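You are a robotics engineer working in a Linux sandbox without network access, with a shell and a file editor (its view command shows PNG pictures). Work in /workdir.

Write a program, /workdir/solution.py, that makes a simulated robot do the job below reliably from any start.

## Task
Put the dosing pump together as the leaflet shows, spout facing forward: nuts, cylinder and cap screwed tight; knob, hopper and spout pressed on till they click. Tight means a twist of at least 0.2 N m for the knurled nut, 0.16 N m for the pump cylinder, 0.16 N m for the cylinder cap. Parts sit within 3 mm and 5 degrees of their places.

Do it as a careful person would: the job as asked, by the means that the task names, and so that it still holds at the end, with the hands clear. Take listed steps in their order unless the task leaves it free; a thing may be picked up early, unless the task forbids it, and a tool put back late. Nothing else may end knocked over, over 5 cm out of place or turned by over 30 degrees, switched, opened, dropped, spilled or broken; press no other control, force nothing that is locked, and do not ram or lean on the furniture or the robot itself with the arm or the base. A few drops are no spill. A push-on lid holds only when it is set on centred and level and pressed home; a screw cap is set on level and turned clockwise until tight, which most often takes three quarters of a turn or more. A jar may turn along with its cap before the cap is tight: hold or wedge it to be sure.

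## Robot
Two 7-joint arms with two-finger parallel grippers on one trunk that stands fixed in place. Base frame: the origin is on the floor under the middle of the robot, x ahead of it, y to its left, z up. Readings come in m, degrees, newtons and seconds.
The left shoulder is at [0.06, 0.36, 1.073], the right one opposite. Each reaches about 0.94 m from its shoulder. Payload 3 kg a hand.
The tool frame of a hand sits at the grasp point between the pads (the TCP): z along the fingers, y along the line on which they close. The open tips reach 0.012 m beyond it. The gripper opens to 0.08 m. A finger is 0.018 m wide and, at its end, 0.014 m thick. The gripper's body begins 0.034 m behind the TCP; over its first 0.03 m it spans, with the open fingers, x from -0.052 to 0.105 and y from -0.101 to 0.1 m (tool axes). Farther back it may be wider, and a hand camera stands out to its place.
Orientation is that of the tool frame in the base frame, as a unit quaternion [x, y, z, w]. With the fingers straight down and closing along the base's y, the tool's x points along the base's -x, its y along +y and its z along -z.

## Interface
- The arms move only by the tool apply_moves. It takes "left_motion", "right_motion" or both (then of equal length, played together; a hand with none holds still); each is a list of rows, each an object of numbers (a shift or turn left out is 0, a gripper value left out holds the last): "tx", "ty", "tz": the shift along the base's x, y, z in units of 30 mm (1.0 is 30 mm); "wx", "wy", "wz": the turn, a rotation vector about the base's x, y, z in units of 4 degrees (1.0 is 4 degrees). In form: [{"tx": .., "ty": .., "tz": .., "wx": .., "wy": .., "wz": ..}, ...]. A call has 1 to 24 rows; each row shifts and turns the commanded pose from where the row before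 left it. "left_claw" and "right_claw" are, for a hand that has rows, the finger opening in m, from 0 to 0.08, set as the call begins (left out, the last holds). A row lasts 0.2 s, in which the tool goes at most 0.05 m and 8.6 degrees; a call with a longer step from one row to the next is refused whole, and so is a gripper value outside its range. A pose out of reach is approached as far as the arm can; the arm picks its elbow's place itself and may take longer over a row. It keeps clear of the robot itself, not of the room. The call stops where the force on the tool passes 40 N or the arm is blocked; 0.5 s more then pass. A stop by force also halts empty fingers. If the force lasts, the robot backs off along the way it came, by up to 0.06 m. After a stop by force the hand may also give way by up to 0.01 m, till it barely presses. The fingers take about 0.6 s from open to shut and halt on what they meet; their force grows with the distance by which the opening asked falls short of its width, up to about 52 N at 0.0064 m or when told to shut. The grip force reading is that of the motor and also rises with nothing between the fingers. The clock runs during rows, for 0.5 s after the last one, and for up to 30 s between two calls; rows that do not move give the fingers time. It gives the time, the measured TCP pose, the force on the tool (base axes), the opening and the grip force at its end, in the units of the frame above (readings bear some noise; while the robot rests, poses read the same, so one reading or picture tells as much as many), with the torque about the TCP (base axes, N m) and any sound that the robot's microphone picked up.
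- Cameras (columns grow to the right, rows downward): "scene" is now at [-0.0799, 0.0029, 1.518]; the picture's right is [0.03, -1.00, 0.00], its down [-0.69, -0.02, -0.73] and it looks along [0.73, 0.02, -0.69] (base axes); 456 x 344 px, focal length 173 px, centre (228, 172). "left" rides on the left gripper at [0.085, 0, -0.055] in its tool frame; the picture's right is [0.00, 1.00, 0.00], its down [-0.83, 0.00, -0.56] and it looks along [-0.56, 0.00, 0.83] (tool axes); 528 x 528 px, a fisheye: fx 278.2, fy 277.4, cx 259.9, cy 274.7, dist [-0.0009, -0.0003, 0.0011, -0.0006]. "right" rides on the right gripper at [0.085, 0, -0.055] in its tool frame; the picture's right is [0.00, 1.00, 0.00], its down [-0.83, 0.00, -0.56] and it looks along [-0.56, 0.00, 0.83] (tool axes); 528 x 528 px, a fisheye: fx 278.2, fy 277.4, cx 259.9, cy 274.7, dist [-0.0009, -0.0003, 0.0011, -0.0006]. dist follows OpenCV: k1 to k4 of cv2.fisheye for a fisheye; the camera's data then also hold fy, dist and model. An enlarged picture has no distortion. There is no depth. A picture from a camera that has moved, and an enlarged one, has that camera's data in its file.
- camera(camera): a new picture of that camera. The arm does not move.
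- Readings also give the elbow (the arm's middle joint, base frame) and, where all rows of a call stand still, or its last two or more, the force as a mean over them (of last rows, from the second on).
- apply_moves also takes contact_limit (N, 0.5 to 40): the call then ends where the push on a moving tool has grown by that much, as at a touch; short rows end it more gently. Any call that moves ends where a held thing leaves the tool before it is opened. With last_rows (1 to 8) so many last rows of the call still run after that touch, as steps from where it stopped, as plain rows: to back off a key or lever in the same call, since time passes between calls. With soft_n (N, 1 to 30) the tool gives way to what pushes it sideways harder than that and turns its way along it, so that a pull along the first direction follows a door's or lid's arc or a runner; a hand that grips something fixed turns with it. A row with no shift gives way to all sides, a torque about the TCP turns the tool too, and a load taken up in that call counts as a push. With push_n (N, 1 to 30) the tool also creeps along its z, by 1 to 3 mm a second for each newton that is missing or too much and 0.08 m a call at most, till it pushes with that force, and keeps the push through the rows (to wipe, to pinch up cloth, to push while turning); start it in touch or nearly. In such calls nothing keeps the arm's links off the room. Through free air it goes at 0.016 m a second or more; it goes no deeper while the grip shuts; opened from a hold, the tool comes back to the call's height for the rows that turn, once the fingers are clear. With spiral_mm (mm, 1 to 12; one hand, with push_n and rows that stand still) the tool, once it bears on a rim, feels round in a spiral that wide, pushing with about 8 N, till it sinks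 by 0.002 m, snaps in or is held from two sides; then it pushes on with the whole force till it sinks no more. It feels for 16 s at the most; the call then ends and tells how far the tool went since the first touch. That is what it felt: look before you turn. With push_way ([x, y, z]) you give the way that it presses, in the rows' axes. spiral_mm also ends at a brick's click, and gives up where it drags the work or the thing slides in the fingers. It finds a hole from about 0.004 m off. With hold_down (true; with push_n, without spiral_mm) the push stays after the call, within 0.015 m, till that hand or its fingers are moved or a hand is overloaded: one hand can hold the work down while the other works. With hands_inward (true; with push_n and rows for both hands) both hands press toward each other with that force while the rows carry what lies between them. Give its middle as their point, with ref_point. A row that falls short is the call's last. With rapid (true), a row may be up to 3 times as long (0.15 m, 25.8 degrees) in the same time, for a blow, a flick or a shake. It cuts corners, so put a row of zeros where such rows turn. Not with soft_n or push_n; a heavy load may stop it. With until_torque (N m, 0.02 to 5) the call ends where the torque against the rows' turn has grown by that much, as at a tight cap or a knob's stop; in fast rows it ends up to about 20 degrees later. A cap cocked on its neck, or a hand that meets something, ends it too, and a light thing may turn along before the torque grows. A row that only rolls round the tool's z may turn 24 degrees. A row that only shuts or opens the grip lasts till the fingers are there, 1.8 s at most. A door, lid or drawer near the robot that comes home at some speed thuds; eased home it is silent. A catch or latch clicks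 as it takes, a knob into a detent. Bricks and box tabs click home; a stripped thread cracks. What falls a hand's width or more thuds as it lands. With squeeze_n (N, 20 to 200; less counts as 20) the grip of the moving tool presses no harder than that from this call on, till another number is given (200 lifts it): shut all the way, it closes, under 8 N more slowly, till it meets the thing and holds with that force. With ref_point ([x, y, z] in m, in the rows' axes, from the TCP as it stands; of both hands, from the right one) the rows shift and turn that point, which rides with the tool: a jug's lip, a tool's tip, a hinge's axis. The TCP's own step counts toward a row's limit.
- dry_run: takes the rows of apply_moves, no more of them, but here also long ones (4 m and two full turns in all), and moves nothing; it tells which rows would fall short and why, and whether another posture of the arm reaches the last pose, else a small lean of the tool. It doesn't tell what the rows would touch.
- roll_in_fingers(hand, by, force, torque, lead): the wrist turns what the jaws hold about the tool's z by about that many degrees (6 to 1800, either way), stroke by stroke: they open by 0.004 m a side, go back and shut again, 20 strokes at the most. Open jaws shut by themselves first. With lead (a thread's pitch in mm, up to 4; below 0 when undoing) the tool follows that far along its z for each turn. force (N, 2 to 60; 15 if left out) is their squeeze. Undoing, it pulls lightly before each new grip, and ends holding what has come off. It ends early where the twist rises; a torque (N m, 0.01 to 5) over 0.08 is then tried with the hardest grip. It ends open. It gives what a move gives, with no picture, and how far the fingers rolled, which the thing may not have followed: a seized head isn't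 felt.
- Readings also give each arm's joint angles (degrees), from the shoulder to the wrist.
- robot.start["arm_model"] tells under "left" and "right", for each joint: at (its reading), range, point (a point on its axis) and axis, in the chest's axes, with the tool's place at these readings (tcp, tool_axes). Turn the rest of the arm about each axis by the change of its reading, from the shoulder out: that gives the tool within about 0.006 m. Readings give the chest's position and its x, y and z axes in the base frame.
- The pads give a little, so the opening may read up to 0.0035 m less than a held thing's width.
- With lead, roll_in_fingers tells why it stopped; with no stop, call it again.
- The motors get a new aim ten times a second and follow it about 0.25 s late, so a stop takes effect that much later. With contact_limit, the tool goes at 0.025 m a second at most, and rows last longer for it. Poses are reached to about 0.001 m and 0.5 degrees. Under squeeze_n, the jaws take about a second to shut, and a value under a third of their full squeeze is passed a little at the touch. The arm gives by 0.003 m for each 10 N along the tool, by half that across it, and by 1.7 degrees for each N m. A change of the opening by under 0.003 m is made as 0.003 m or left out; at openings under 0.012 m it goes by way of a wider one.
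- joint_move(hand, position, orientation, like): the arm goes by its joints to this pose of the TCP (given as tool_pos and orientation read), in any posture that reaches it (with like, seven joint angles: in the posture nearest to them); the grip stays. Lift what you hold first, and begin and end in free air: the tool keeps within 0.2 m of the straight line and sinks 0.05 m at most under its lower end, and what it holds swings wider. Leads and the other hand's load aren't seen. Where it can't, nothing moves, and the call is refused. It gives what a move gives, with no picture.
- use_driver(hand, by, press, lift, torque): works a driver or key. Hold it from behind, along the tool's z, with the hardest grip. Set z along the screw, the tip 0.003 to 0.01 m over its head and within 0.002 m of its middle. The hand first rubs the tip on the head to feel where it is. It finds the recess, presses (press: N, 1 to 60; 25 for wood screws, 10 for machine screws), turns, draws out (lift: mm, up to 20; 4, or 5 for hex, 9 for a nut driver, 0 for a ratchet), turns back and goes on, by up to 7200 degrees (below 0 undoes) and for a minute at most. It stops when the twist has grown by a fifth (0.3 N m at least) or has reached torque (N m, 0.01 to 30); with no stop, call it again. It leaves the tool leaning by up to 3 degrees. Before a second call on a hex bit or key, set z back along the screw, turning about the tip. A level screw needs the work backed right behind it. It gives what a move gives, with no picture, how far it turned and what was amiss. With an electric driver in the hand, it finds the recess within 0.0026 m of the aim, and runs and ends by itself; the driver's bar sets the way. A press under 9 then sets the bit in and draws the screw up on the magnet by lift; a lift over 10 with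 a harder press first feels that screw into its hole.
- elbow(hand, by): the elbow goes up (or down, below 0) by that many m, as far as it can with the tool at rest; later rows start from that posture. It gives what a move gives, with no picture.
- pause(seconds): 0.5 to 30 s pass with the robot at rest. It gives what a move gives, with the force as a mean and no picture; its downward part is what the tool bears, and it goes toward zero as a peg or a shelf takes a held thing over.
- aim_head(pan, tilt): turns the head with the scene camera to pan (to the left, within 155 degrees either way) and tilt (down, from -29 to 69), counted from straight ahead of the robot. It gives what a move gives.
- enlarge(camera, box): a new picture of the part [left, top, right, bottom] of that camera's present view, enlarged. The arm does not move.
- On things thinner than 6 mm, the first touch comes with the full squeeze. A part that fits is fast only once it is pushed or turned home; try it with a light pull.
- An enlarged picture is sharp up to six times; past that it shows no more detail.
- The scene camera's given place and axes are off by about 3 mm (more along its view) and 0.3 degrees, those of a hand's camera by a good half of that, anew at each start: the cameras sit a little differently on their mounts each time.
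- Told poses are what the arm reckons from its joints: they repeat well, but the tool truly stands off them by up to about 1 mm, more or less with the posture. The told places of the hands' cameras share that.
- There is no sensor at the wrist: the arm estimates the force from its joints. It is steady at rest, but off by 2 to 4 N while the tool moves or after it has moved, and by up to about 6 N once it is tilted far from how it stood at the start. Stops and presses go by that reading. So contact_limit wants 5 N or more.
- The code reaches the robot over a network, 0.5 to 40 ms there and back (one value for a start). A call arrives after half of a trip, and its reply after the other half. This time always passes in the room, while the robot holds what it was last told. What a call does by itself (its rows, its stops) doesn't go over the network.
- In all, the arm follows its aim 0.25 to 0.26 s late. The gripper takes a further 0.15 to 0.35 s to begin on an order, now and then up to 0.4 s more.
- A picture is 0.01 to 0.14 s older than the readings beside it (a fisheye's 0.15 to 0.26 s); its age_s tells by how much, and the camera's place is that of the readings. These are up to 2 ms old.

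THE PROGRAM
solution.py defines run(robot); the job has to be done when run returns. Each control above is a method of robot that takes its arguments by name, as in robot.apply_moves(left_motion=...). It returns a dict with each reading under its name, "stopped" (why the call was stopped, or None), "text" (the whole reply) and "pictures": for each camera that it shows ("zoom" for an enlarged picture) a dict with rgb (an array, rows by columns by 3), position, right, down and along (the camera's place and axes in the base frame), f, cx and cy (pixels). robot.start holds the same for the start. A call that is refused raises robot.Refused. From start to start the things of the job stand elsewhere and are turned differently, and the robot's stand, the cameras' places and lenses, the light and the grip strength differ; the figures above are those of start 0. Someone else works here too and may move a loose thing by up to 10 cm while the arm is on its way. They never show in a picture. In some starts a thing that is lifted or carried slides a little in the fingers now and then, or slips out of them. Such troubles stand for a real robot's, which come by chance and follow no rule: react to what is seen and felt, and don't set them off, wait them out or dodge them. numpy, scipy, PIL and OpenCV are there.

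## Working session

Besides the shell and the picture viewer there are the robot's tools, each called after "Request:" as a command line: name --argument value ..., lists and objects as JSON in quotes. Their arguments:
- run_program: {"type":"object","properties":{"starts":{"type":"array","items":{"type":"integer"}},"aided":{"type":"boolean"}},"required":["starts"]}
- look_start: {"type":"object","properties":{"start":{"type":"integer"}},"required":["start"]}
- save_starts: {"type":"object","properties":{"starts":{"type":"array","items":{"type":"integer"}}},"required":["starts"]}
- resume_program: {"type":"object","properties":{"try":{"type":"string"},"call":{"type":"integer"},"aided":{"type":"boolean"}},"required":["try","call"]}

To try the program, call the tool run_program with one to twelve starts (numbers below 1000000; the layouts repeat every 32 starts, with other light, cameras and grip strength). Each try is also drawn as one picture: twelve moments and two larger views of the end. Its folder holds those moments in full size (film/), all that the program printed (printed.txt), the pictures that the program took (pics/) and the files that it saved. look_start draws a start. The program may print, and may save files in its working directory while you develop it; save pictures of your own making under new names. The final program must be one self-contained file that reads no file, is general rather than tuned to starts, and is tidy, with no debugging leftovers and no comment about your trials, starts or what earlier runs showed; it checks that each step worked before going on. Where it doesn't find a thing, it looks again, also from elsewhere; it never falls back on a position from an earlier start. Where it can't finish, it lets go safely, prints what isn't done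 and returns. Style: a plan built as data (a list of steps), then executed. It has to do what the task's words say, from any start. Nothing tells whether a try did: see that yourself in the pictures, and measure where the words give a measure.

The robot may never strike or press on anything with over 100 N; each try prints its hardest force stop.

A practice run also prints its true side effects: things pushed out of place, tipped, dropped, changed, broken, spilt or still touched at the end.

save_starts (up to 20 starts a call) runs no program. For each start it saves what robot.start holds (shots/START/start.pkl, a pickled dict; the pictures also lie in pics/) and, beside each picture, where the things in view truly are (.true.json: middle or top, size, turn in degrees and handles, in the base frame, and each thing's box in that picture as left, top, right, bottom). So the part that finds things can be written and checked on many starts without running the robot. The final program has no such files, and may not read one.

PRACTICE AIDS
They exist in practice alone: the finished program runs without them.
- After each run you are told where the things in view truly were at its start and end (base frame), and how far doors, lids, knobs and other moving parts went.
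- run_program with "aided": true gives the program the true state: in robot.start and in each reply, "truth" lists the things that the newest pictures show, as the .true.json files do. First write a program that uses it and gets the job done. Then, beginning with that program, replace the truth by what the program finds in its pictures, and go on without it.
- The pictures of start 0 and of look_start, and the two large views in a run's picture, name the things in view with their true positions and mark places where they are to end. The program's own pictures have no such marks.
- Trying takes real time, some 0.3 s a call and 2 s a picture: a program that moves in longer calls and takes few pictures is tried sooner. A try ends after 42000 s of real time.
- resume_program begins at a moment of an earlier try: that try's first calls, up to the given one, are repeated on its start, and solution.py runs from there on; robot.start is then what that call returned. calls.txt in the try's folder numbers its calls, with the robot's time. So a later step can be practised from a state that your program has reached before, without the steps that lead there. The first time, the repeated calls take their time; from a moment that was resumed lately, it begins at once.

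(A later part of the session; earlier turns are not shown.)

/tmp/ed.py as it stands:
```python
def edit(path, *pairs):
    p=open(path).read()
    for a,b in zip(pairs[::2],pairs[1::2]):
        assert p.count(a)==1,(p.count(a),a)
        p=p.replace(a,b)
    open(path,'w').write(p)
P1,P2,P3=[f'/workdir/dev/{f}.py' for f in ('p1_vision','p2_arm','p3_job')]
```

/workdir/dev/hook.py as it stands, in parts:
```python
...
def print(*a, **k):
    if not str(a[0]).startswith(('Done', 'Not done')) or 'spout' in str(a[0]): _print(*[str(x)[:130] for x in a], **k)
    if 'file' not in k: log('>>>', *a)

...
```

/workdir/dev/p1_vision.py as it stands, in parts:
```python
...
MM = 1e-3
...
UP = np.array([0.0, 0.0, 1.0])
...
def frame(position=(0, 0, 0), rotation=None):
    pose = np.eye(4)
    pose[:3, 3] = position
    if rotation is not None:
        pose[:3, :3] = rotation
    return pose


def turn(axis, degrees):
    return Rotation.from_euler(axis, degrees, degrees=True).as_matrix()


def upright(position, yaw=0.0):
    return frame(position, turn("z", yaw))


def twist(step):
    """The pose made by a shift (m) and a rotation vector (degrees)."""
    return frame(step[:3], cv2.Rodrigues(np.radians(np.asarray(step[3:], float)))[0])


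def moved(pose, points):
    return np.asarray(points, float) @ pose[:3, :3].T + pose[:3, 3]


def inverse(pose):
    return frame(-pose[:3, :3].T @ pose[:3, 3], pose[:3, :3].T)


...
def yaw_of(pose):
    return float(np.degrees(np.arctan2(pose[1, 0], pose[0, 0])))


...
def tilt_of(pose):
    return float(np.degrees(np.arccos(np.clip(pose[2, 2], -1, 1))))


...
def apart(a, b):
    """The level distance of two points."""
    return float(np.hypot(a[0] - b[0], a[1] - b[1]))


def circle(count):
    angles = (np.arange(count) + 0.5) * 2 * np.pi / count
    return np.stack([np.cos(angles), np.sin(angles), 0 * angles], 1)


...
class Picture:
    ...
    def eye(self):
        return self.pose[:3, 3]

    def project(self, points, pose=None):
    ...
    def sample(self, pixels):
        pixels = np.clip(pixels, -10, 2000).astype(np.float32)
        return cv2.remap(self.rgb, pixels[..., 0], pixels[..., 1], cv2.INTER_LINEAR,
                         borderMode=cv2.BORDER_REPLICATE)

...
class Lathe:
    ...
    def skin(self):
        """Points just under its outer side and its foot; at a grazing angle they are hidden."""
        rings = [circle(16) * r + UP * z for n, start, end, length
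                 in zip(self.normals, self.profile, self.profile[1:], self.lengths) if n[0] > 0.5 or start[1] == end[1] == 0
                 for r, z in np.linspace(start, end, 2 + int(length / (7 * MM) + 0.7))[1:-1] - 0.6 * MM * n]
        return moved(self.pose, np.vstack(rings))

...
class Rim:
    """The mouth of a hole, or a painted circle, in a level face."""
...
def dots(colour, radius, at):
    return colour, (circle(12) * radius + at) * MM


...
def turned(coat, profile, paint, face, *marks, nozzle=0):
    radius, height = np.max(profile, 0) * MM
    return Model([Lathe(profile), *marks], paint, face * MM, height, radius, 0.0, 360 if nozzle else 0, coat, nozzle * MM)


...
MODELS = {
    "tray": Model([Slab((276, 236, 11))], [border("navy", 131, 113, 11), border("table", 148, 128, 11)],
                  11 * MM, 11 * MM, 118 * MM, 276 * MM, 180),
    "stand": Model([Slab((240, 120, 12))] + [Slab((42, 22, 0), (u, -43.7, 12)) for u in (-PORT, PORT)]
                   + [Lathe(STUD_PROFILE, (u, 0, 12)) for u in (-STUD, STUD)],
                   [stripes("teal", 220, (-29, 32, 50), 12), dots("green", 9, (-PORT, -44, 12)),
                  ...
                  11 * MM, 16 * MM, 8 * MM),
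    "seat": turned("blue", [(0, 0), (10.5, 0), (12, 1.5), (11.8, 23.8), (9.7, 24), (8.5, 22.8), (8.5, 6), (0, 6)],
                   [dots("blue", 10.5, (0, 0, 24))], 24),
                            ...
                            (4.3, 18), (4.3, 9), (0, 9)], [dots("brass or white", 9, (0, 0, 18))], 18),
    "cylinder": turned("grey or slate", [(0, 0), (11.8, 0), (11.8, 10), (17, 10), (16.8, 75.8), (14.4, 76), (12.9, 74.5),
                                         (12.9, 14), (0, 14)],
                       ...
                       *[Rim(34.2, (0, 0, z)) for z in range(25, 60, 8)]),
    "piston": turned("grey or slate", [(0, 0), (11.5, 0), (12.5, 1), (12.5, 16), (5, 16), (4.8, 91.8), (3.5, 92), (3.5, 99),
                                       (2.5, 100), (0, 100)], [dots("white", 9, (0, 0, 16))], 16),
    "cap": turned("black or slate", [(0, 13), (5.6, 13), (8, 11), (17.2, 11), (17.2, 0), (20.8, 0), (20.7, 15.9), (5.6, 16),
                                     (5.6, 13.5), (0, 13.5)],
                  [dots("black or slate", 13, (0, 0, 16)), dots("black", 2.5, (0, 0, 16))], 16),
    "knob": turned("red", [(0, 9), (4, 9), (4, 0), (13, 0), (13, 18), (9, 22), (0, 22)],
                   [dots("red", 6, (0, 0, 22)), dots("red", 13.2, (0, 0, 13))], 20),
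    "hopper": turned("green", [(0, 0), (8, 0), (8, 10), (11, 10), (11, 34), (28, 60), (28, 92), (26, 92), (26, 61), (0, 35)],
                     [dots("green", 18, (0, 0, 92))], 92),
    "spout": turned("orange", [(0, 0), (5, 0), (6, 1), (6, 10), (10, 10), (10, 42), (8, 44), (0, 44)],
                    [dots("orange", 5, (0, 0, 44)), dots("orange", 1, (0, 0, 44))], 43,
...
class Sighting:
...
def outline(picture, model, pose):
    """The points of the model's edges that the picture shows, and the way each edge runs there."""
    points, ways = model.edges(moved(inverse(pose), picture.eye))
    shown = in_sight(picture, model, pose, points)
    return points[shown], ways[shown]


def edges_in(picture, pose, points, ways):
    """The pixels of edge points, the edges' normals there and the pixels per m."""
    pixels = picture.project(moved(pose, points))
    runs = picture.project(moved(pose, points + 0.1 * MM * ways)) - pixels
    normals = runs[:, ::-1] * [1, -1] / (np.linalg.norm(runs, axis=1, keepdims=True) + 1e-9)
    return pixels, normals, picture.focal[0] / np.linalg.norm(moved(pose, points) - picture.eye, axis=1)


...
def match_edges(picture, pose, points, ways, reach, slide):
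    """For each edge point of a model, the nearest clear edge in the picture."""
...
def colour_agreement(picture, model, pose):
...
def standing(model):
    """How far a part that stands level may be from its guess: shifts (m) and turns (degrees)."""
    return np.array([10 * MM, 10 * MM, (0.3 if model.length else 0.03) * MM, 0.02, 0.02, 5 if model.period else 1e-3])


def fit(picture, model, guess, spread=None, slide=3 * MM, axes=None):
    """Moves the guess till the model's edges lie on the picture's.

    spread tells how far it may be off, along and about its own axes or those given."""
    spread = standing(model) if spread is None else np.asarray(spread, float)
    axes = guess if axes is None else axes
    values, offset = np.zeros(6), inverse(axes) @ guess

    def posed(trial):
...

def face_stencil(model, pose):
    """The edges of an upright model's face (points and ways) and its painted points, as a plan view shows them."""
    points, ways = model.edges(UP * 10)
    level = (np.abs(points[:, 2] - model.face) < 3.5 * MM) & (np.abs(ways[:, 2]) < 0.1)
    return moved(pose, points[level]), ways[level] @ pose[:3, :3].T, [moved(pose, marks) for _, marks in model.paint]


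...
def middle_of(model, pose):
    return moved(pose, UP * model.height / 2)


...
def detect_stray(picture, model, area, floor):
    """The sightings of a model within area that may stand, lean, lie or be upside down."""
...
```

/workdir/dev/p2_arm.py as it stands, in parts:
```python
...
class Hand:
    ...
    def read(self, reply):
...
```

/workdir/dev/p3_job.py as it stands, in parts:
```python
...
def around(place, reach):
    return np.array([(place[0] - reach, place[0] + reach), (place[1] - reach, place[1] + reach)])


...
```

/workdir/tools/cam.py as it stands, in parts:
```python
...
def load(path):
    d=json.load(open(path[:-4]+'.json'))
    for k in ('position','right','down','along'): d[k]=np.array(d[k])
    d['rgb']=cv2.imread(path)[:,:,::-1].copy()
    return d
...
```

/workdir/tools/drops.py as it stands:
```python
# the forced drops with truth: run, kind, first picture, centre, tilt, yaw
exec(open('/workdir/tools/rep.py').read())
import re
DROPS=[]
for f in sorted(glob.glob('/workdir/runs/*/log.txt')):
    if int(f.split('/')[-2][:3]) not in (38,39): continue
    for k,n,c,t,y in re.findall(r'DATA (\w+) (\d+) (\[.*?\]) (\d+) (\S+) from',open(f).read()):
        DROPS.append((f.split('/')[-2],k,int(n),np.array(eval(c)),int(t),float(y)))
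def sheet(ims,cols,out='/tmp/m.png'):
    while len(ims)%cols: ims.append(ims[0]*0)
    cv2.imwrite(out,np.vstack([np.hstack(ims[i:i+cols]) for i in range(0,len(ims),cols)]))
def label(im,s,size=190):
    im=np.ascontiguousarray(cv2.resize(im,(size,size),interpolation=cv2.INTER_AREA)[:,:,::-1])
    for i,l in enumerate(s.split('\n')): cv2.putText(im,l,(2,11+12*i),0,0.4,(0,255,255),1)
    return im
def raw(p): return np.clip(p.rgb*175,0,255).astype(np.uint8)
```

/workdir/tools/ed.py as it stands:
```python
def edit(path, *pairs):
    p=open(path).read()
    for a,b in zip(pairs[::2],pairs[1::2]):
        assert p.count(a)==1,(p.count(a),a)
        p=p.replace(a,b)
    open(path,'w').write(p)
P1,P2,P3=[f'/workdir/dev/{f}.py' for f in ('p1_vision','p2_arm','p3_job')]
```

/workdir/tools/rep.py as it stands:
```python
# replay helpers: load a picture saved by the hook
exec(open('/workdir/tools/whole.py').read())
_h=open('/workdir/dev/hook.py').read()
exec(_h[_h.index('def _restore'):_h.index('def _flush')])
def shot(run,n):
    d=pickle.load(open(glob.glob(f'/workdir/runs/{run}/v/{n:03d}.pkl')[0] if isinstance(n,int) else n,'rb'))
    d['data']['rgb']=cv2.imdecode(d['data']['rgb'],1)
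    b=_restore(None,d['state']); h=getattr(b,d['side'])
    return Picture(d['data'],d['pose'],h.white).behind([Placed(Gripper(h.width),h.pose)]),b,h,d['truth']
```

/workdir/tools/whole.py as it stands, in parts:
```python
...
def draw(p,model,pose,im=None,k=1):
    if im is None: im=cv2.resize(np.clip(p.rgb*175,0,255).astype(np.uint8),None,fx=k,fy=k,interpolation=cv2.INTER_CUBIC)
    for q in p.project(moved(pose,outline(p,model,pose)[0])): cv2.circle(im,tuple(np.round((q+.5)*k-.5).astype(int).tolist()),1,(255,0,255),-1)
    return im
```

```bash
cd /workdir; cat > /tmp/e3.py <<'EOF'
exec(open('/workdir/tools/ed.py').read())
import re
s=open(P1).read()
a=s.index('def fit(picture, model, guess'); b=s.index('def face_stencil')
s=s[:a]+'''def fit(pictures, model, guess, spread=None, slide=3 * MM, axes=None):
    """Moves the guess till the model's edges lie on those in the pictures.

    spread tells how far it may be off, along and about its own axes or those given."""
    spread = standing(model) if spread is None else np.asarray(spread, float)
    axes = guess if axes is None else axes
    values, offset = np.zeros(4 + 2 * len(pictures)), inverse(axes) @ guess

    def posed(trial):
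        return axes @ twist(trial[:6] * spread) @ offset

    def seen_in(trial):
        """The pose in each picture: the cameras' places are a little off, so these may differ."""
        drifts = np.r_[0, 0, trial[6:]].reshape(-1, 2) * 0.5 * MM
        return [frame(picture.pose[:3, :2] @ drift) @ posed(trial) for picture, drift in zip(pictures, drifts)]

    def misses(trial):
        spots = [picture.project(moved(pose, points)) for picture, pose, (points, _) in zip(pictures, seen_in(trial), outlines)]
        return ((np.vstack(spots) - pixels) * normals).sum(1) / scale

    for index, reach in enumerate(np.array([1.5, 1.5, 1.0, 0.6, 0.4]) * MM):
        if index < 2:
            outlines = [outline(picture, model, posed(values)) for picture in pictures]
            if min(len(points) for points, _ in outlines) < 12:
                return Sighting(guess, 0.0, 0.0)
        matches = [match_edges(picture, pose, *edges, reach, slide if index == 0 else 0)
                   for picture, pose, edges in zip(pictures, seen_in(values), outlines)]
        pixels, normals, scale, weight = map(np.concatenate, zip(*matches))
        grain, miss, trust = np.maximum(0.3 * MM, 0.6 / scale), misses(values), weight
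        slopes = np.stack([misses(values + step) - miss for step in 1e-3 * np.eye(len(values))], 1) / 1e-3
        for _ in range(4):
            weighted = slopes.T * trust / grain ** 2
            values = values - np.linalg.solve(weighted @ slopes + np.eye(len(values)), weighted @ miss + values)
            miss = misses(values)
            trust = weight / (1 + (miss / np.maximum(0.4 * reach, 0.6 * grain)) ** 2) ** 2
    support = float((weight * np.exp(-0.5 * (miss / grain) ** 2)).mean())
    views = list(zip(pictures, seen_in(values)))
    seen = Sighting(posed(values), support, np.mean([colour_agreement(picture, model, pose) for picture, pose in views]))
    seen.views = views
    return seen


'''+s[b:]
s=s.replace('fit(picture, ','fit([picture], ')
open(P1,'w').write(s)
for P in (P2,P3):
    s=open(P).read().replace('fit(picture, ','fit([picture], '); open(P,'w').write(s)
EOF
python3 /tmp/e3.py; python3 tools/t_stray.py near 6,7,8,9,50
cat > tools/t_refs.py <<'EOF'
# reference poses for the drops: dense joint search near the truth -> data/refs.pkl
import os; os.environ['OMP_NUM_THREADS']=os.environ['OPENBLAS_NUM_THREADS']='1'
exec(open('/workdir/tools/drops.py').read())
cv2.setNumThreads(1)
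from multiprocessing import Pool
F='/workdir/data/refs.pkl'; REFS=pickle.load(open(F,'rb')) if os.path.exists(F) else {}
def one(i):
    run,k,n,c,t,y=DROPS[i]; m=MODELS[k]; ps=[shot(run,n+j)[0] for j in (6,5)]; mid=np.array((0,-.0205 if k=='spout' else 0,m.height/2))
    if k=='ball': rots=[np.eye(3)]
    elif t<3: rots=[turn('z',y)]
    else: rots=[turn('ZYZ',(a,t,r)) for a in range(0,360,10 if m.squat else 5) for r in ((0,10,170,180) if m.nozzle else (0,))]
    S=[]
    for R in rots:
        pose=frame(c-R@mid,R)
        s=fit(ps,m,pose,[1.5*MM]*3+[3 if k!='ball' else 1e-3]*2+[3 if m.nozzle else 1e-3],2*MM,frame(c,R)); S.append(s)
    S=[s for s in S if hasattr(s,'views')] 
    if not S: return None
    w=max(S,key=lambda s:s.support-50*max(0,np.linalg.norm(moved(s.pose,mid)-c)-.003))
    return w.pose,w.support,label(draw(ps[0],m,w.views[0][1]),f'{i} {k} {t}\n{w.support:.2f} @{tilt_of(w.pose):.0f} {np.linalg.norm(moved(w.pose,mid)-c)*1e3:.0f}mm',180)
ids=[i for i,d in sorted(enumerate(DROPS),key=lambda d:d[1][1]) if d[:3] not in REFS]
with Pool(2) as P: R=P.map(one,ids,1)
for i,r in zip(ids,R):
    if r: REFS[DROPS[i][:3]]=r[0]
pickle.dump(REFS,open(F,'wb'))
sheet([r[2] for i,r in zip(ids,R) if r and DROPS[i][4]>3 and DROPS[i][1]!='ball'],7)
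EOF
time python3 tools/t_refs.py
```

```text
6 cylinder 90: true 0.00 false 0.43 best @89 err [5. 0. 2.] col 0.81
50 spout 90: true 0.77 false 0.81 best @90 err [ -7.   2. -14.] col 0.84
3/5 right; cpu 5.7s each
ok: 8cap:56/51 9kno:90/55 7pis:66/44
real	1m5.834s
user	2m0.679s
sys	0m1.375s
```

View /tmp/m.png

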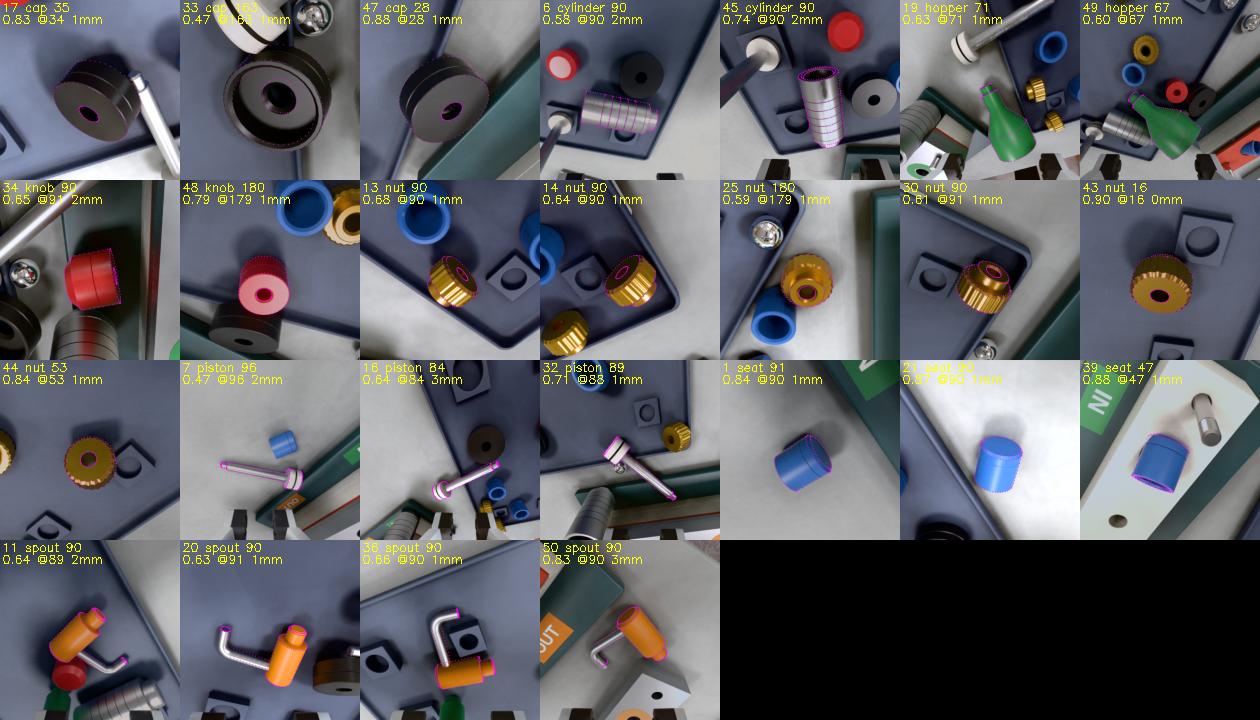

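```bash
cd /workdir; cat > /tmp/a.py <<'EOF'
exec(open('/workdir/tools/drops.py').read())
REFS=pickle.load(open('/workdir/data/refs.pkl','rb')); ims=[]
for i,j,z in ((17,6,None),(33,6,None),(33,5,None),(34,6,None),(32,6,.008),(32,6,.09),(39,6,None),(30,6,None),(25,6,None),(45,6,.06),(20,6,None),(48,6,None)):
    run,k,n,c,t,y=DROPS[i]; m=MODELS[k]; p=shot(run,n+j)[0]; pose=REFS[DROPS[i][:3]]
    pose=fit([p],m,pose,[MM]*3+[1]*3,MM).pose
    mid=moved(pose,UP*z) if z else c; r=int(p.focal[0]/np.linalg.norm(mid-p.eye)*(m.breadth*1.45 if k!='spout' else .038)); u=p.project(mid).astype(int)
    K=3; im=np.pad(draw(p,m,pose,k=K),((K*r,K*r),(K*r,K*r),(0,0)))[K*u[1]:K*u[1]+2*K*r,K*u[0]:K*u[0]+2*K*r]
    ims.append(label((255*(im/255)**(.6 if k=='cap' else 1)).astype(np.uint8),f'{i} {k}',330))
sheet(ims,4)
EOF
python3 /tmp/a.py
```

```text
(no output)
```

View /tmp/m.png

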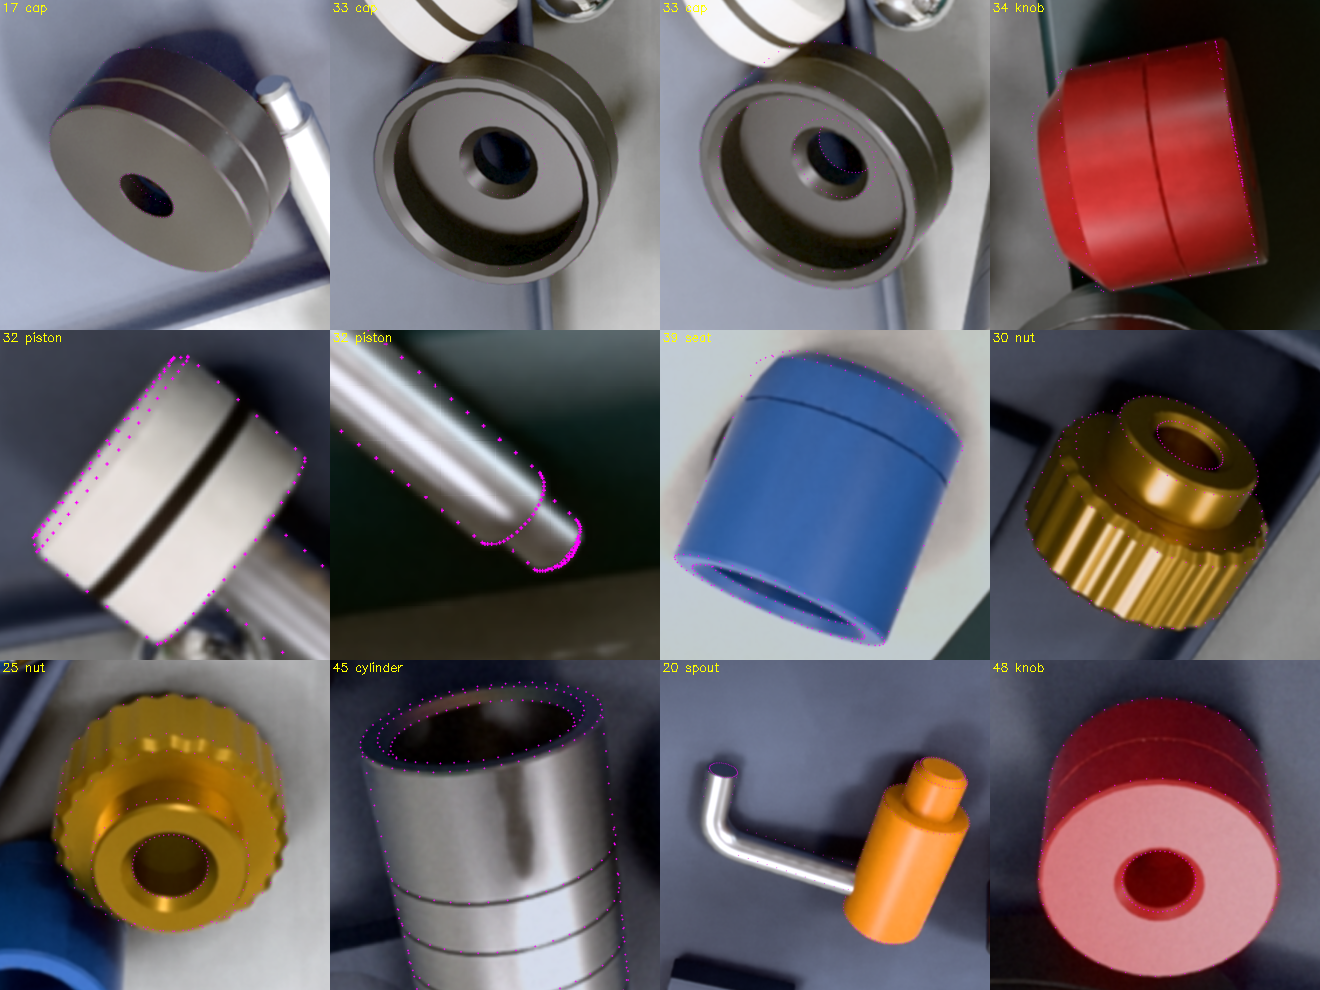

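```bash
cd /workdir; cat > /tmp/a.py <<'EOF'
exec(open('/workdir/tools/drops.py').read())
from scipy.ndimage import maximum_filter
REFS=pickle.load(open('/workdir/data/refs.pkl','rb'))
def views(ids):
    for i in ids:
        run,k,n,c,t,y=DROPS[i]; m=MODELS[k]; ps=[shot(run,n+j)[0] for j in (6,5)]
        for p,pose in fit(ps,m,REFS[DROPS[i][:3]],[MM]*3+[1]*3,MM).views: yield p,m,pose
ring=circle(96)
def side(ids,r,zs):
    prof=[]
    for p,m,pose in views(ids):
        eye=moved(inverse(pose),p.eye); e=eye/np.linalg.norm(eye); ok=ring@e>.55
        if ok.sum()<5: continue
        v=np.array([p.sample(p.project(moved(pose,(ring[ok]*r+UP*z)*MM))[None]).mean() for z in zs]); prof.append(v/np.median(v))
    print(DROPS[ids[0]][1],'darkest/brightest at',[ (round(float(zs[np.argmax(np.abs(v-cv2.medianBlur(np.float32(v),5).ravel()*0-np.convolve(np.pad(v,8,'edge'),np.ones(17)/17,'valid')))]),1)) for v in prof])
    return prof
side([17,33,47],20.7,np.arange(2,14,.1)); side([34,48],13,np.arange(2,16,.1)); side([1,21,39],12,np.arange(3,20,.1))
for v in side([7,16,32],12.5,np.arange(3,14,.1)): z=np.arange(3,14,.1)[v<(1+v.min())/2]; print('  ring',z.min().round(1),z.max().round(1))
for v in side([6,45],17,np.arange(12,74,.1)):
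    d=v-np.convolve(np.pad(v,12,'edge'),np.ones(25)/25,'valid'); z=np.arange(12,74,.1); print('  ',z[(d<-.03)&(-d==maximum_filter(-d,30))].round(1))
def hough(ids,rs,zs):
    A=np.zeros((len(rs),len(zs)))
    V=list(views(ids))
    for a,r in enumerate(rs):
        for b,z in enumerate(zs):
            for p,m,pose in V:
                px,nn,sc=edges_in(p,pose,(ring*r+UP*z)*MM,np.cross(UP,ring)); c=np.linalg.norm(p.sample((px+nn)[None])-p.sample((px-nn)[None]),axis=-1)
                A[a,b]+=(c/(c+.03)).mean()/len(V)
    I=np.argwhere(A==maximum_filter(A,5)); I=sorted(I,key=lambda q:-A[tuple(q)])[:9]
    print(DROPS[ids[0]][1],[(float(rs[a].round(1)),float(zs[b].round(1)),float(A[a,b].round(2))) for a,b in I])
hough([33],np.arange(4,22,.25),np.arange(-1,17,.4)); hough([25,13,14,30],np.arange(3,14.5,.25),np.arange(-1,8,.4)); hough([48],np.arange(3,14,.25),np.arange(-1,9,.4))
EOF
python3 /tmp/a.py
```

```text
cap darkest/brightest at [8.9, 8.9, 9.0, 9.0, 8.5]
knob darkest/brightest at [8.6, 8.7, 8.4]
seat darkest/brightest at [6.2, 6.2, 6.2, 6.2, 6.2]
piston darkest/brightest at [8.1, 8.2, 7.9, 8.5, 6.8, 7.7]
  ring 7.3 8.8
  ring 7.5 9.2
  ring 7.0 8.7
  ring 7.3 9.0
  ring 7.3 8.9
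  ring 6.9 8.6
cylinder darkest/brightest at [48.7, 49.5, 56.9, 25.4]
   [14.3 24.5 32.5 40.6 48.7 56.7]
   [25.5 33.5 41.5 49.5 57.5]
   [14.3 24.4 32.5 40.7 48.8 56.9]
   [15.2 25.4 33.4 41.4 49.4 57.4]
cap [(7.5, 8.6, 0.89), (19.0, -0.6, 0.86), (20.5, -0.6, 0.85), (17.5, 1.4, 0.82), (5.5, 11.0, 0.71), (20.0, 1.4, 0.7), (20.5, 16.6, 0.69), (18.5, 3.0, 0.68), (21.8, 6.6, 0.64)]
nut [(8.5, -0.6, 0.83), (4.2, 0.6, 0.78), (12.8, 5.4, 0.75), (13.8, 6.6, 0.73), (5.5, -0.6, 0.72), (5.0, 6.6, 0.66), (4.2, -1.0, 0.64), (9.0, 3.8, 0.61), (8.8, 5.0, 0.61)]
knob [(4.8, -0.6, 0.94), (13.0, -0.2, 0.93), (3.8, 0.6, 0.93), (13.2, 8.2, 0.56), (13.8, 6.6, 0.53), (9.0, 8.2, 0.51), (10.0, 7.0, 0.47), (8.8, -0.2, 0.27), (7.2, -1.0, 0.27)]
```

```bash
cd /workdir; cat > /tmp/e4.py <<'EOF'
exec(open('/workdir/tools/ed.py').read())
s=open(P1).read()
a=s.index('    "seat": turned('); b=s.index('    "cylinder": turned(')
s=s[:a]+'''    "seat": turned("blue", [(0, 0), (10.5, 0), (11.9, 4), (11.8, 23.8), (9.7, 24), (8.5, 22.8), (8.5, 6), (0, 6)],
                   [dots("blue", 10.5, (0, 0, 24))], 24, Rim(24, (0, 0, 6.2))),
    "nut": turned("brass", [(0, 8), (4.3, 8), (4.3, 1.2), (5.5, 0), (8.9, 0), (9, 5), (12.3, 5), (13.7, 6.5), (13.7, 16.5),
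                            (12.3, 18), (4.3, 18), (4.3, 9), (0, 9)], [dots("brass or white", 9, (0, 0, 18))], 18),
'''+s[b:]
a=s.index('    "piston": turned('); b=s.index('    "hopper": turned(')
s=s[:a]+'''    "piston": turned("grey or slate", [(0, 0), (11.5, 0), (12.5, 1), (12.5, 16), (5, 16), (4.8, 91.8), (3.5, 92), (3.5, 99),
                                       (2.5, 100), (0, 100)],
                     [dots("white", 9, (0, 0, 16))], 16, Rim(25.2, (0, 0, 7.2)), Rim(25.2, (0, 0, 8.9))),
    "cap": turned("black or slate", [(0, 13), (5.6, 13), (5.6, 11.3), (7.5, 9), (17.3, 9), (17.3, 1.8), (19, 0), (20.8, 0),
                                     (20.7, 15.9), (5.6, 16), (5.6, 13.5), (0, 13.5)],
                  [dots("black or slate", 13, (0, 0, 16)), dots("black", 2.5, (0, 0, 16))], 16,
                  Rim(41.8, (0, 0, 8.9)), Rim(34.4, (0, 0, 8.9))),
    "knob": turned("red", [(0, 9), (3.8, 9), (3.8, 1.1), (4.8, 0), (13, 0), (13, 18), (9, 22), (0, 22)],
                   [dots("red", 6, (0, 0, 22)), dots("red", 13.2, (0, 0, 13))], 20, Rim(26.2, (0, 0, 8.6))),
'''+s[b:]
open(P1,'w').write(s)
EOF
python3 /tmp/e4.py; cat > tools/t_hyps.py <<'EOF'
# hypotheses (right and wrong) for the drops -> data/hyps.pkl ; pair = near+far joint fits, tiles = single fits
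import os; os.environ['OMP_NUM_THREADS']=os.environ['OPENBLAS_NUM_THREADS']='1'
exec(open('/workdir/tools/drops.py').read())
cv2.setNumThreads(1)
from multiprocessing import Pool
REFS=pickle.load(open('/workdir/data/refs.pkl','rb'))
def one(i):
    run,k,n,c,t,y=DROPS[i]; m=MODELS[k]; ps=[shot(run,n+j)[0] for j in (6,5)]; ref=REFS.get(DROPS[i][:3]); b=shot(run,n)[1]
    if ref is None: return None
    rng=np.random.default_rng(i); mid=middle_of(m,ref); sp=[4*MM]*3+[6 if m.coat else 1e-3]*3
    starts=[ref]+[s.pose for p in ps for s in detect_stray(p,m,around(mid+[.006,-.005,0],.02),b.floor)]
    if m.coat:
        M=frame(UP*m.height/2)
        for a in range(0,360,45): starts.append(ref@M@frame(rotation=turn('ZY',(a,180)))@inverse(M))
        for a in range(0,360,60): starts+= [ref@M@frame(rotation=turn('ZYZ',(a,d,-a)))@inverse(M) for d in ((30,60,90,135) if m.squat else (15,))]
        starts+=[ref@frame(UP*d*MM) for d in (-16,-8,8,16)]
        if m.nozzle: starts+=[ref@upright((0,0,0),d) for d in range(45,360,45)]
    H=[]
    for q in starts:
        for _ in range(2): s=fit(ps,m,q,sp,4*MM,frame(middle_of(m,q))); q=s.pose
        if hasattr(s,'views'): H.append((s.pose,[v[1] for v in s.views],s.support))
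    area=around(b.last_seen[k],.17); area[0]=np.clip(area[0],b.front,b.back+.05)
    halves = [[(low, (low + high) / 2), ((low + high) / 2, high)] for low, high in area]
    tiles = [np.array([xs, ys]) for xs in halves[0] for ys in halves[1]]; T=[]
    for j,tile in enumerate(tiles):
        p=shot(run,n+1+j)[0]
        T+=[(j,s.pose,s.support) for s in detect_stray(p,m,tile,b.floor)]
        if (tile[:,0]<=mid[:2]).all() and (mid[:2]<=tile[:,1]).all():
            s=fit([p],m,ref,[2*MM]*3+[1]*3,3*MM); T.append((j,s.pose,s.support))
    return H,T
with Pool(2) as P: R=P.map(one,range(len(DROPS)),1)
pickle.dump({d[:3]:r for d,r in zip(DROPS,R) if r},open('/workdir/data/hyps.pkl','wb'))
EOF
time timeout 570 python3 tools/t_hyps.py
```

```text
real	9m30.014s
user	0m0.517s
sys	0m0.081s
```

```bash
cd /workdir; sed -i 's/for _ in range(2): s=fit(ps,m,q,sp,4\*MM,frame(middle_of(m,q))); q=s.pose/s=fit(ps,m,q,sp,4*MM,frame(middle_of(m,q)))/' tools/t_hyps.py; (nohup python3 tools/t_hyps.py > /tmp/hyps.out 2>&1; echo done >> /tmp/hyps.out) & sleep 575; cat /tmp/hyps.out
```

```text
(no output)
```

```bash
cd /workdir; for i in $(seq 55); do grep -q done /tmp/hyps.out && break; sleep 10; done; cat /tmp/hyps.out; ls -la data/hyps.pkl
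```

```text
done
-rw-r--r-- 1 agent agent 1386161 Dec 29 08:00 data/hyps.pkl
```

```bash
cd /workdir; cat > tools/t_feat.py <<'EOF'
import os; os.environ['OMP_NUM_THREADS']=os.environ['OPENBLAS_NUM_THREADS']='1'
exec(open('/workdir/tools/drops.py').read())
cv2.setNumThreads(1)
from multiprocessing import Pool
REFS=pickle.load(open('/workdir/data/refs.pkl','rb')); HY=pickle.load(open('/workdir/data/hyps.pkl','rb'))
OFF=np.arange(-5,5.1,.5)
def noise(p):
    if not hasattr(p,'noise'): p.noise=np.percentile(np.linalg.norm(np.diff(p.rgb[::4],axis=1),axis=-1),[25,50])
    return p.noise
def feat(p,m,pose):
    pts,ways=outline(p,m,pose)
    if len(pts)<12: return None
    px,nn,sc=edges_in(p,pose,pts,ways); s=np.median(sc); u=max(1,.15*MM*s)
    line=px[:,None]+nn[:,None]*(OFF*u)[None,:,None]; t=(nn[:,::-1]*[1,-1])[:,None]; C=[]
    for L in (1.2,max(3,1.2*MM*s),max(5,2*MM*s)):
        col=sum(p.sample(line+k*L*t) for k in (-1,-.5,0,.5,1))/5; C.append(np.linalg.norm(np.gradient(col,OFF*u,axis=1),axis=-1))
    tang=np.linalg.norm(p.sample(line+t*u)-p.sample(line-t*u),axis=-1)/2/u
    d=np.linalg.norm(px[:,None]-px[None],axis=-1)/s
    cols=[colour_agreement(p,m,pose)]+([colour_agreement(p,replace(m,paint=[(m.coat,m.shapes[0].skin())]),pose)] if m.coat else [0])
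    return dict(C=np.float32(C),tang=np.float32(tang),w=[1/np.exp(-.5*(d/(x*MM))**2).sum(1) for x in (.6,1.2)],s=s*MM,u=u,noise=noise(p),cols=cols)
def right(m,pose,ref,tol):
    ch=inverse(ref)@pose
    return np.linalg.norm(middle_of(m,pose)-middle_of(m,ref))<tol and (not m.coat or tilt_of(ch)<15) and (not m.nozzle or abs(yaw_of(ch))<20)
def one(d):
    run,k,n=d[:3]; m=MODELS[k]; ref=REFS[d[:3]]; H,T=HY[d[:3]]; ps=[shot(run,n+j)[0] for j in (6,5)]; ts=[shot(run,n+1+j)[0] for j in range(4)]
    twins=[q.pose for q in shot(run,n)[1].loose if q.kind==k]
    free=lambda pose: all(apart(middle_of(m,pose),middle_of(m,q))>.02 for q in twins)
    return ([(right(m,pose,ref,.004),sup,[feat(p,m,v) for p,v in zip(ps,vs)],pose) for pose,vs,sup in H if free(pose)],
            [(apart(middle_of(m,pose),middle_of(m,ref))<.012+m.height/3,sup,[feat(ts[j],m,pose)],pose) for j,pose,sup in T if free(pose)])
D=[d for d in DROPS if d[:3] in HY]
with Pool(2) as P: R=P.map(one,D,1)
pickle.dump({DROPS.index(d) if 0 else [x[:3] for x in DROPS].index(d[:3]):(d[1],r) for d,r in zip(D,R)},open('/tmp/feat.pkl','wb'))
EOF
time python3 tools/t_feat.py; cat > /tmp/ev.py <<'EOF'
import pickle,numpy as np
F=pickle.load(open('/tmp/feat.pkl','rb')); OFF=np.arange(-5,5.1,.5)
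def marks(f,L=1,tol=1.0,k=1.0,floor=.008,ori=0,peak=1):
    C=f['C'][L]; c0=max(floor,k*f['noise'][1])
    pk=np.where((C[:,1:-1]>=C[:,:-2])&(C[:,1:-1]>C[:,2:]),C[:,1:-1],0) if peak else C[:,1:-1]
    if ori: pk=np.maximum(pk-ori*f['tang'][:,1:-1],0)
    g=max(.3*f['s'],.6)*tol
    return (pk**2/(pk**2+c0**2)*np.exp(-.5*(OFF[1:-1]*f['u']/g)**2)).max(1)
def score(h,wi=1,W0=0,p0=0,pw=1,colour=1,old=0,**k):
    fs=h[2]
    if any(f is None for f in fs): return 0
    col=np.mean([max(f['cols']) for f in fs]); col=min(1,col/.75) if colour else 1
    if old: return h[1]*col
    ws=[f['w'][wi]**pw for f in fs]; a=sum((w*marks(f,**k)).sum() for w,f in zip(ws,fs)); b=sum(w.sum() for w in ws)
    return ((a-p0*b)/len(fs) if p0 else a/(b+W0*len(fs)))*col
def run(show=0,**k):
    out=[]
    for mode in (0,1):
        M=[]
        for i,(kind,r) in F.items():
            if i in (12,37,53): continue
            t=max([score(h,**k) for h in r[mode] if h[0]],default=1e-3); f=max([score(h,**k) for h in r[mode] if not h[0]],default=0)
            M.append((f/max(t,1e-3),i,kind,t,f))
        M.sort(reverse=True); r=np.array([x[0] for x in M])
        out.append(f"wrong {(r>1).sum()} >.85 {(r>.85).sum()} mean {np.minimum(r,1.3).mean():.3f}")
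        if show: print('   ',' '.join(f"{x[1]}{x[2][:3]}:{x[3]:.2f}/{x[4]:.2f}" for x in M[:show]),'| min true',np.sort([x[3] for x in M])[:6].round(2))
    print(k,' || '.join(out))
if __name__=='__main__':
    print(np.percentile([h[2][0]['noise'][1] for _,r in F.values() for h in r[1][:1] if h[2][0]],[0,25,50,75,100]))
    run(8,old=1); run(pw=0); run(8); run(wi=0); run(L=0); run(L=2); run(k=2); run(k=.5); run(floor=.02); run(ori=1); run(ori=2); run(tol=1.5); run(tol=.7); run(peak=0); run(W0=20); run(p0=.3); run(p0=.45)
EOF
python3 /tmp/ev.py
```

```text
[0.00441718 0.0069108  0.00836114 0.01025548 0.01363488]
    44nut:0.00/0.20 33cap:0.49/0.52 36spo:0.65/0.64 50spo:0.83/0.81 20spo:0.64/0.61 11spo:0.64/0.56 6cyl:0.57/0.48 8cap:0.39/0.32 | min true [0.   0.29 0.39 0.48 0.49 0.52]
    44nut:0.00/0.64 3bal:0.00/0.28 8cap:0.35/0.55 29nut:0.55/0.63 33cap:0.64/0.71 47cap:0.76/0.69 23bal:0.31/0.27 54bal:0.52/0.42 | min true [0.   0.   0.31 0.35 0.49 0.51]
{'old': 1} wrong 2 >.85 6 mean 0.619 || wrong 5 >.85 7 mean 0.556
{'pw': 0} wrong 3 >.85 11 mean 0.735 || wrong 5 >.85 10 mean 0.642
    44nut:0.00/0.45 33cap:0.53/0.69 36spo:0.71/0.75 11spo:0.73/0.74 50spo:0.85/0.87 20spo:0.72/0.73 3bal:0.59/0.55 6cyl:0.72/0.66 | min true [0.   0.32 0.47 0.53 0.54 0.59]
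    44nut:0.00/0.64 3bal:0.00/0.34 8cap:0.34/0.47 29nut:0.50/0.59 54bal:0.44/0.43 33cap:0.65/0.60 23bal:0.34/0.31 27bal:0.49/0.43 | min true [0.   0.   0.34 0.34 0.44 0.49]
{} wrong 6 >.85 11 mean 0.745 || wrong 4 >.85 8 mean 0.595
{'wi': 0} wrong 4 >.85 11 mean 0.734 || wrong 4 >.85 7 mean 0.601
{'L': 0} wrong 6 >.85 13 mean 0.754 || wrong 4 >.85 7 mean 0.584
{'L': 2} wrong 6 >.85 13 mean 0.772 || wrong 6 >.85 11 mean 0.646
{'k': 2} wrong 5 >.85 10 mean 0.718 || wrong 4 >.85 7 mean 0.558
{'k': 0.5} wrong 6 >.85 11 mean 0.747 || wrong 4 >.85 8 mean 0.604
{'floor': 0.02} wrong 5 >.85 8 mean 0.684 || wrong 4 >.85 5 mean 0.539
{'ori': 1} wrong 3 >.85 7 mean 0.651 || wrong 5 >.85 6 mean 0.489
{'ori': 2} wrong 3 >.85 8 mean 0.607 || wrong 4 >.85 6 mean 0.449
{'tol': 1.5} wrong 4 >.85 14 mean 0.787 || wrong 4 >.85 8 mean 0.636
{'tol': 0.7} wrong 6 >.85 10 mean 0.710 || wrong 4 >.85 8 mean 0.566
{'peak': 0} wrong 3 >.85 33 mean 0.855 || wrong 6 >.85 21 mean 0.786
{'W0': 20} wrong 2 >.85 11 mean 0.734 || wrong 4 >.85 6 mean 0.580
{'p0': 0.3} wrong 1 >.85 2 mean 0.557 || wrong 3 >.85 5 mean 0.312
{'p0': 0.45} wrong 1 >.85 2 mean 0.377 || wrong 2 >.85 2 mean -43.517
real	0m41.396s
user	1m15.612s
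sys	0m2.381s
```

```bash
cd /workdir; sed -i 's/if i in (12,37,53): continue/if i in (12,37,53,44) or mode and i in (3,29): continue/; s/np.minimum(r,1.3)/np.clip(r,0,1.3)/' /tmp/ev.py; cat > /tmp/a.py <<'EOF'
import sys; sys.path.insert(0,'/tmp')
from ev import *
for p0 in (.15,.25,.35):
    for ori in (0,1,2): run(p0=p0,ori=ori,floor=.015)
run(p0=.25,ori=1,floor=.015,L=0);run(p0=.25,ori=1,floor=.015,wi=0); run(p0=.25,ori=1,floor=.015,pw=0);run(p0=.25,ori=1,floor=.025);run(p0=.25,ori=1,floor=.015,k=0); run(p0=.25,ori=1,floor=.015,tol=.7); run(p0=.25,ori=1,floor=.015,colour=0)
run(12,p0=.25,ori=1,floor=.015); run(12,ori=1,floor=.015)
EOF
python3 /tmp/a.py
```

```text
{'p0': 0.15, 'ori': 0, 'floor': 0.015} wrong 0 >.85 2 mean 0.587 || wrong 2 >.85 3 mean 0.384
{'p0': 0.15, 'ori': 1, 'floor': 0.015} wrong 0 >.85 1 mean 0.483 || wrong 2 >.85 2 mean 0.262
{'p0': 0.15, 'ori': 2, 'floor': 0.015} wrong 0 >.85 1 mean 0.433 || wrong 1 >.85 3 mean 0.200
{'p0': 0.25, 'ori': 0, 'floor': 0.015} wrong 0 >.85 0 mean 0.508 || wrong 2 >.85 3 mean 0.273
{'p0': 0.25, 'ori': 1, 'floor': 0.015} wrong 0 >.85 0 mean 0.396 || wrong 2 >.85 2 mean 0.147
{'p0': 0.25, 'ori': 2, 'floor': 0.015} wrong 0 >.85 0 mean 0.345 || wrong 2 >.85 2 mean 0.121
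{'p0': 0.35, 'ori': 0, 'floor': 0.015} wrong 0 >.85 0 mean 0.403 || wrong 2 >.85 2 mean 0.146
{'p0': 0.35, 'ori': 1, 'floor': 0.015} wrong 0 >.85 0 mean 0.308 || wrong 1 >.85 1 mean 0.063
{'p0': 0.35, 'ori': 2, 'floor': 0.015} wrong 0 >.85 0 mean 0.266 || wrong 2 >.85 2 mean 0.069
{'p0': 0.25, 'ori': 1, 'floor': 0.015, 'L': 0} wrong 0 >.85 0 mean 0.408 || wrong 2 >.85 2 mean 0.144
{'p0': 0.25, 'ori': 1, 'floor': 0.015, 'wi': 0} wrong 0 >.85 0 mean 0.374 || wrong 2 >.85 2 mean 0.139
{'p0': 0.25, 'ori': 1, 'floor': 0.015, 'pw': 0} wrong 0 >.85 1 mean 0.354 || wrong 2 >.85 2 mean 0.187
{'p0': 0.25, 'ori': 1, 'floor': 0.025} wrong 0 >.85 0 mean 0.365 || wrong 2 >.85 2 mean 0.130
{'p0': 0.25, 'ori': 1, 'floor': 0.015, 'k': 0} wrong 0 >.85 0 mean 0.396 || wrong 2 >.85 2 mean 0.147
{'p0': 0.25, 'ori': 1, 'floor': 0.015, 'tol': 0.7} wrong 0 >.85 1 mean 0.335 || wrong 1 >.85 1 mean 0.078
{'p0': 0.25, 'ori': 1, 'floor': 0.015, 'colour': 0} wrong 0 >.85 0 mean 0.409 || wrong 3 >.85 3 mean 0.179
    6cyl:53.05/43.47 36spo:28.39/22.60 11spo:31.71/24.15 50spo:43.47/32.72 20spo:30.07/22.33 5nut:38.12/26.72 33cap:44.21/30.66 30nut:18.43/12.67 9kno:39.98/27.16 18kno:35.88/24.06 48kno:29.43/19.58 16pis:45.84/30.11 | min true [3.2  7.81 7.87 8.35 8.38 8.47]
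    23bal:-0.57/1.16 8cap:4.63/6.93 54bal:4.27/2.74 17cap:34.30/21.13 46pis:40.12/17.71 1sea:20.40/7.85 5nut:34.45/12.57 33cap:49.10/16.59 43nut:30.79/10.19 16pis:34.72/8.06 50spo:43.75/8.06 47cap:41.38/7.26 | min true [-0.57  4.27  4.63  4.93  5.52  5.61]
{'p0': 0.25, 'ori': 1, 'floor': 0.015} wrong 0 >.85 0 mean 0.396 || wrong 2 >.85 2 mean 0.147
    33cap:0.49/0.62 36spo:0.65/0.67 20spo:0.66/0.65 50spo:0.81/0.80 11spo:0.69/0.67 6cyl:0.65/0.58 30nut:0.59/0.49 25nut:0.66/0.53 9kno:0.93/0.73 8cap:0.35/0.28 18kno:0.86/0.68 5nut:0.88/0.69 | min true [0.28 0.35 0.49 0.49 0.56 0.57]
    8cap:0.27/0.40 23bal:0.20/0.21 54bal:0.41/0.37 33cap:0.61/0.48 17cap:0.69/0.49 1sea:0.65/0.45 43nut:0.65/0.42 5nut:0.75/0.48 27bal:0.45/0.27 24bal:0.45/0.26 16pis:0.59/0.33 47cap:0.75/0.40 | min true [0.2  0.27 0.41 0.45 0.45 0.45]
{'ori': 1, 'floor': 0.015} wrong 2 >.85 6 mean 0.618 || wrong 2 >.85 3 mean 0.426
```

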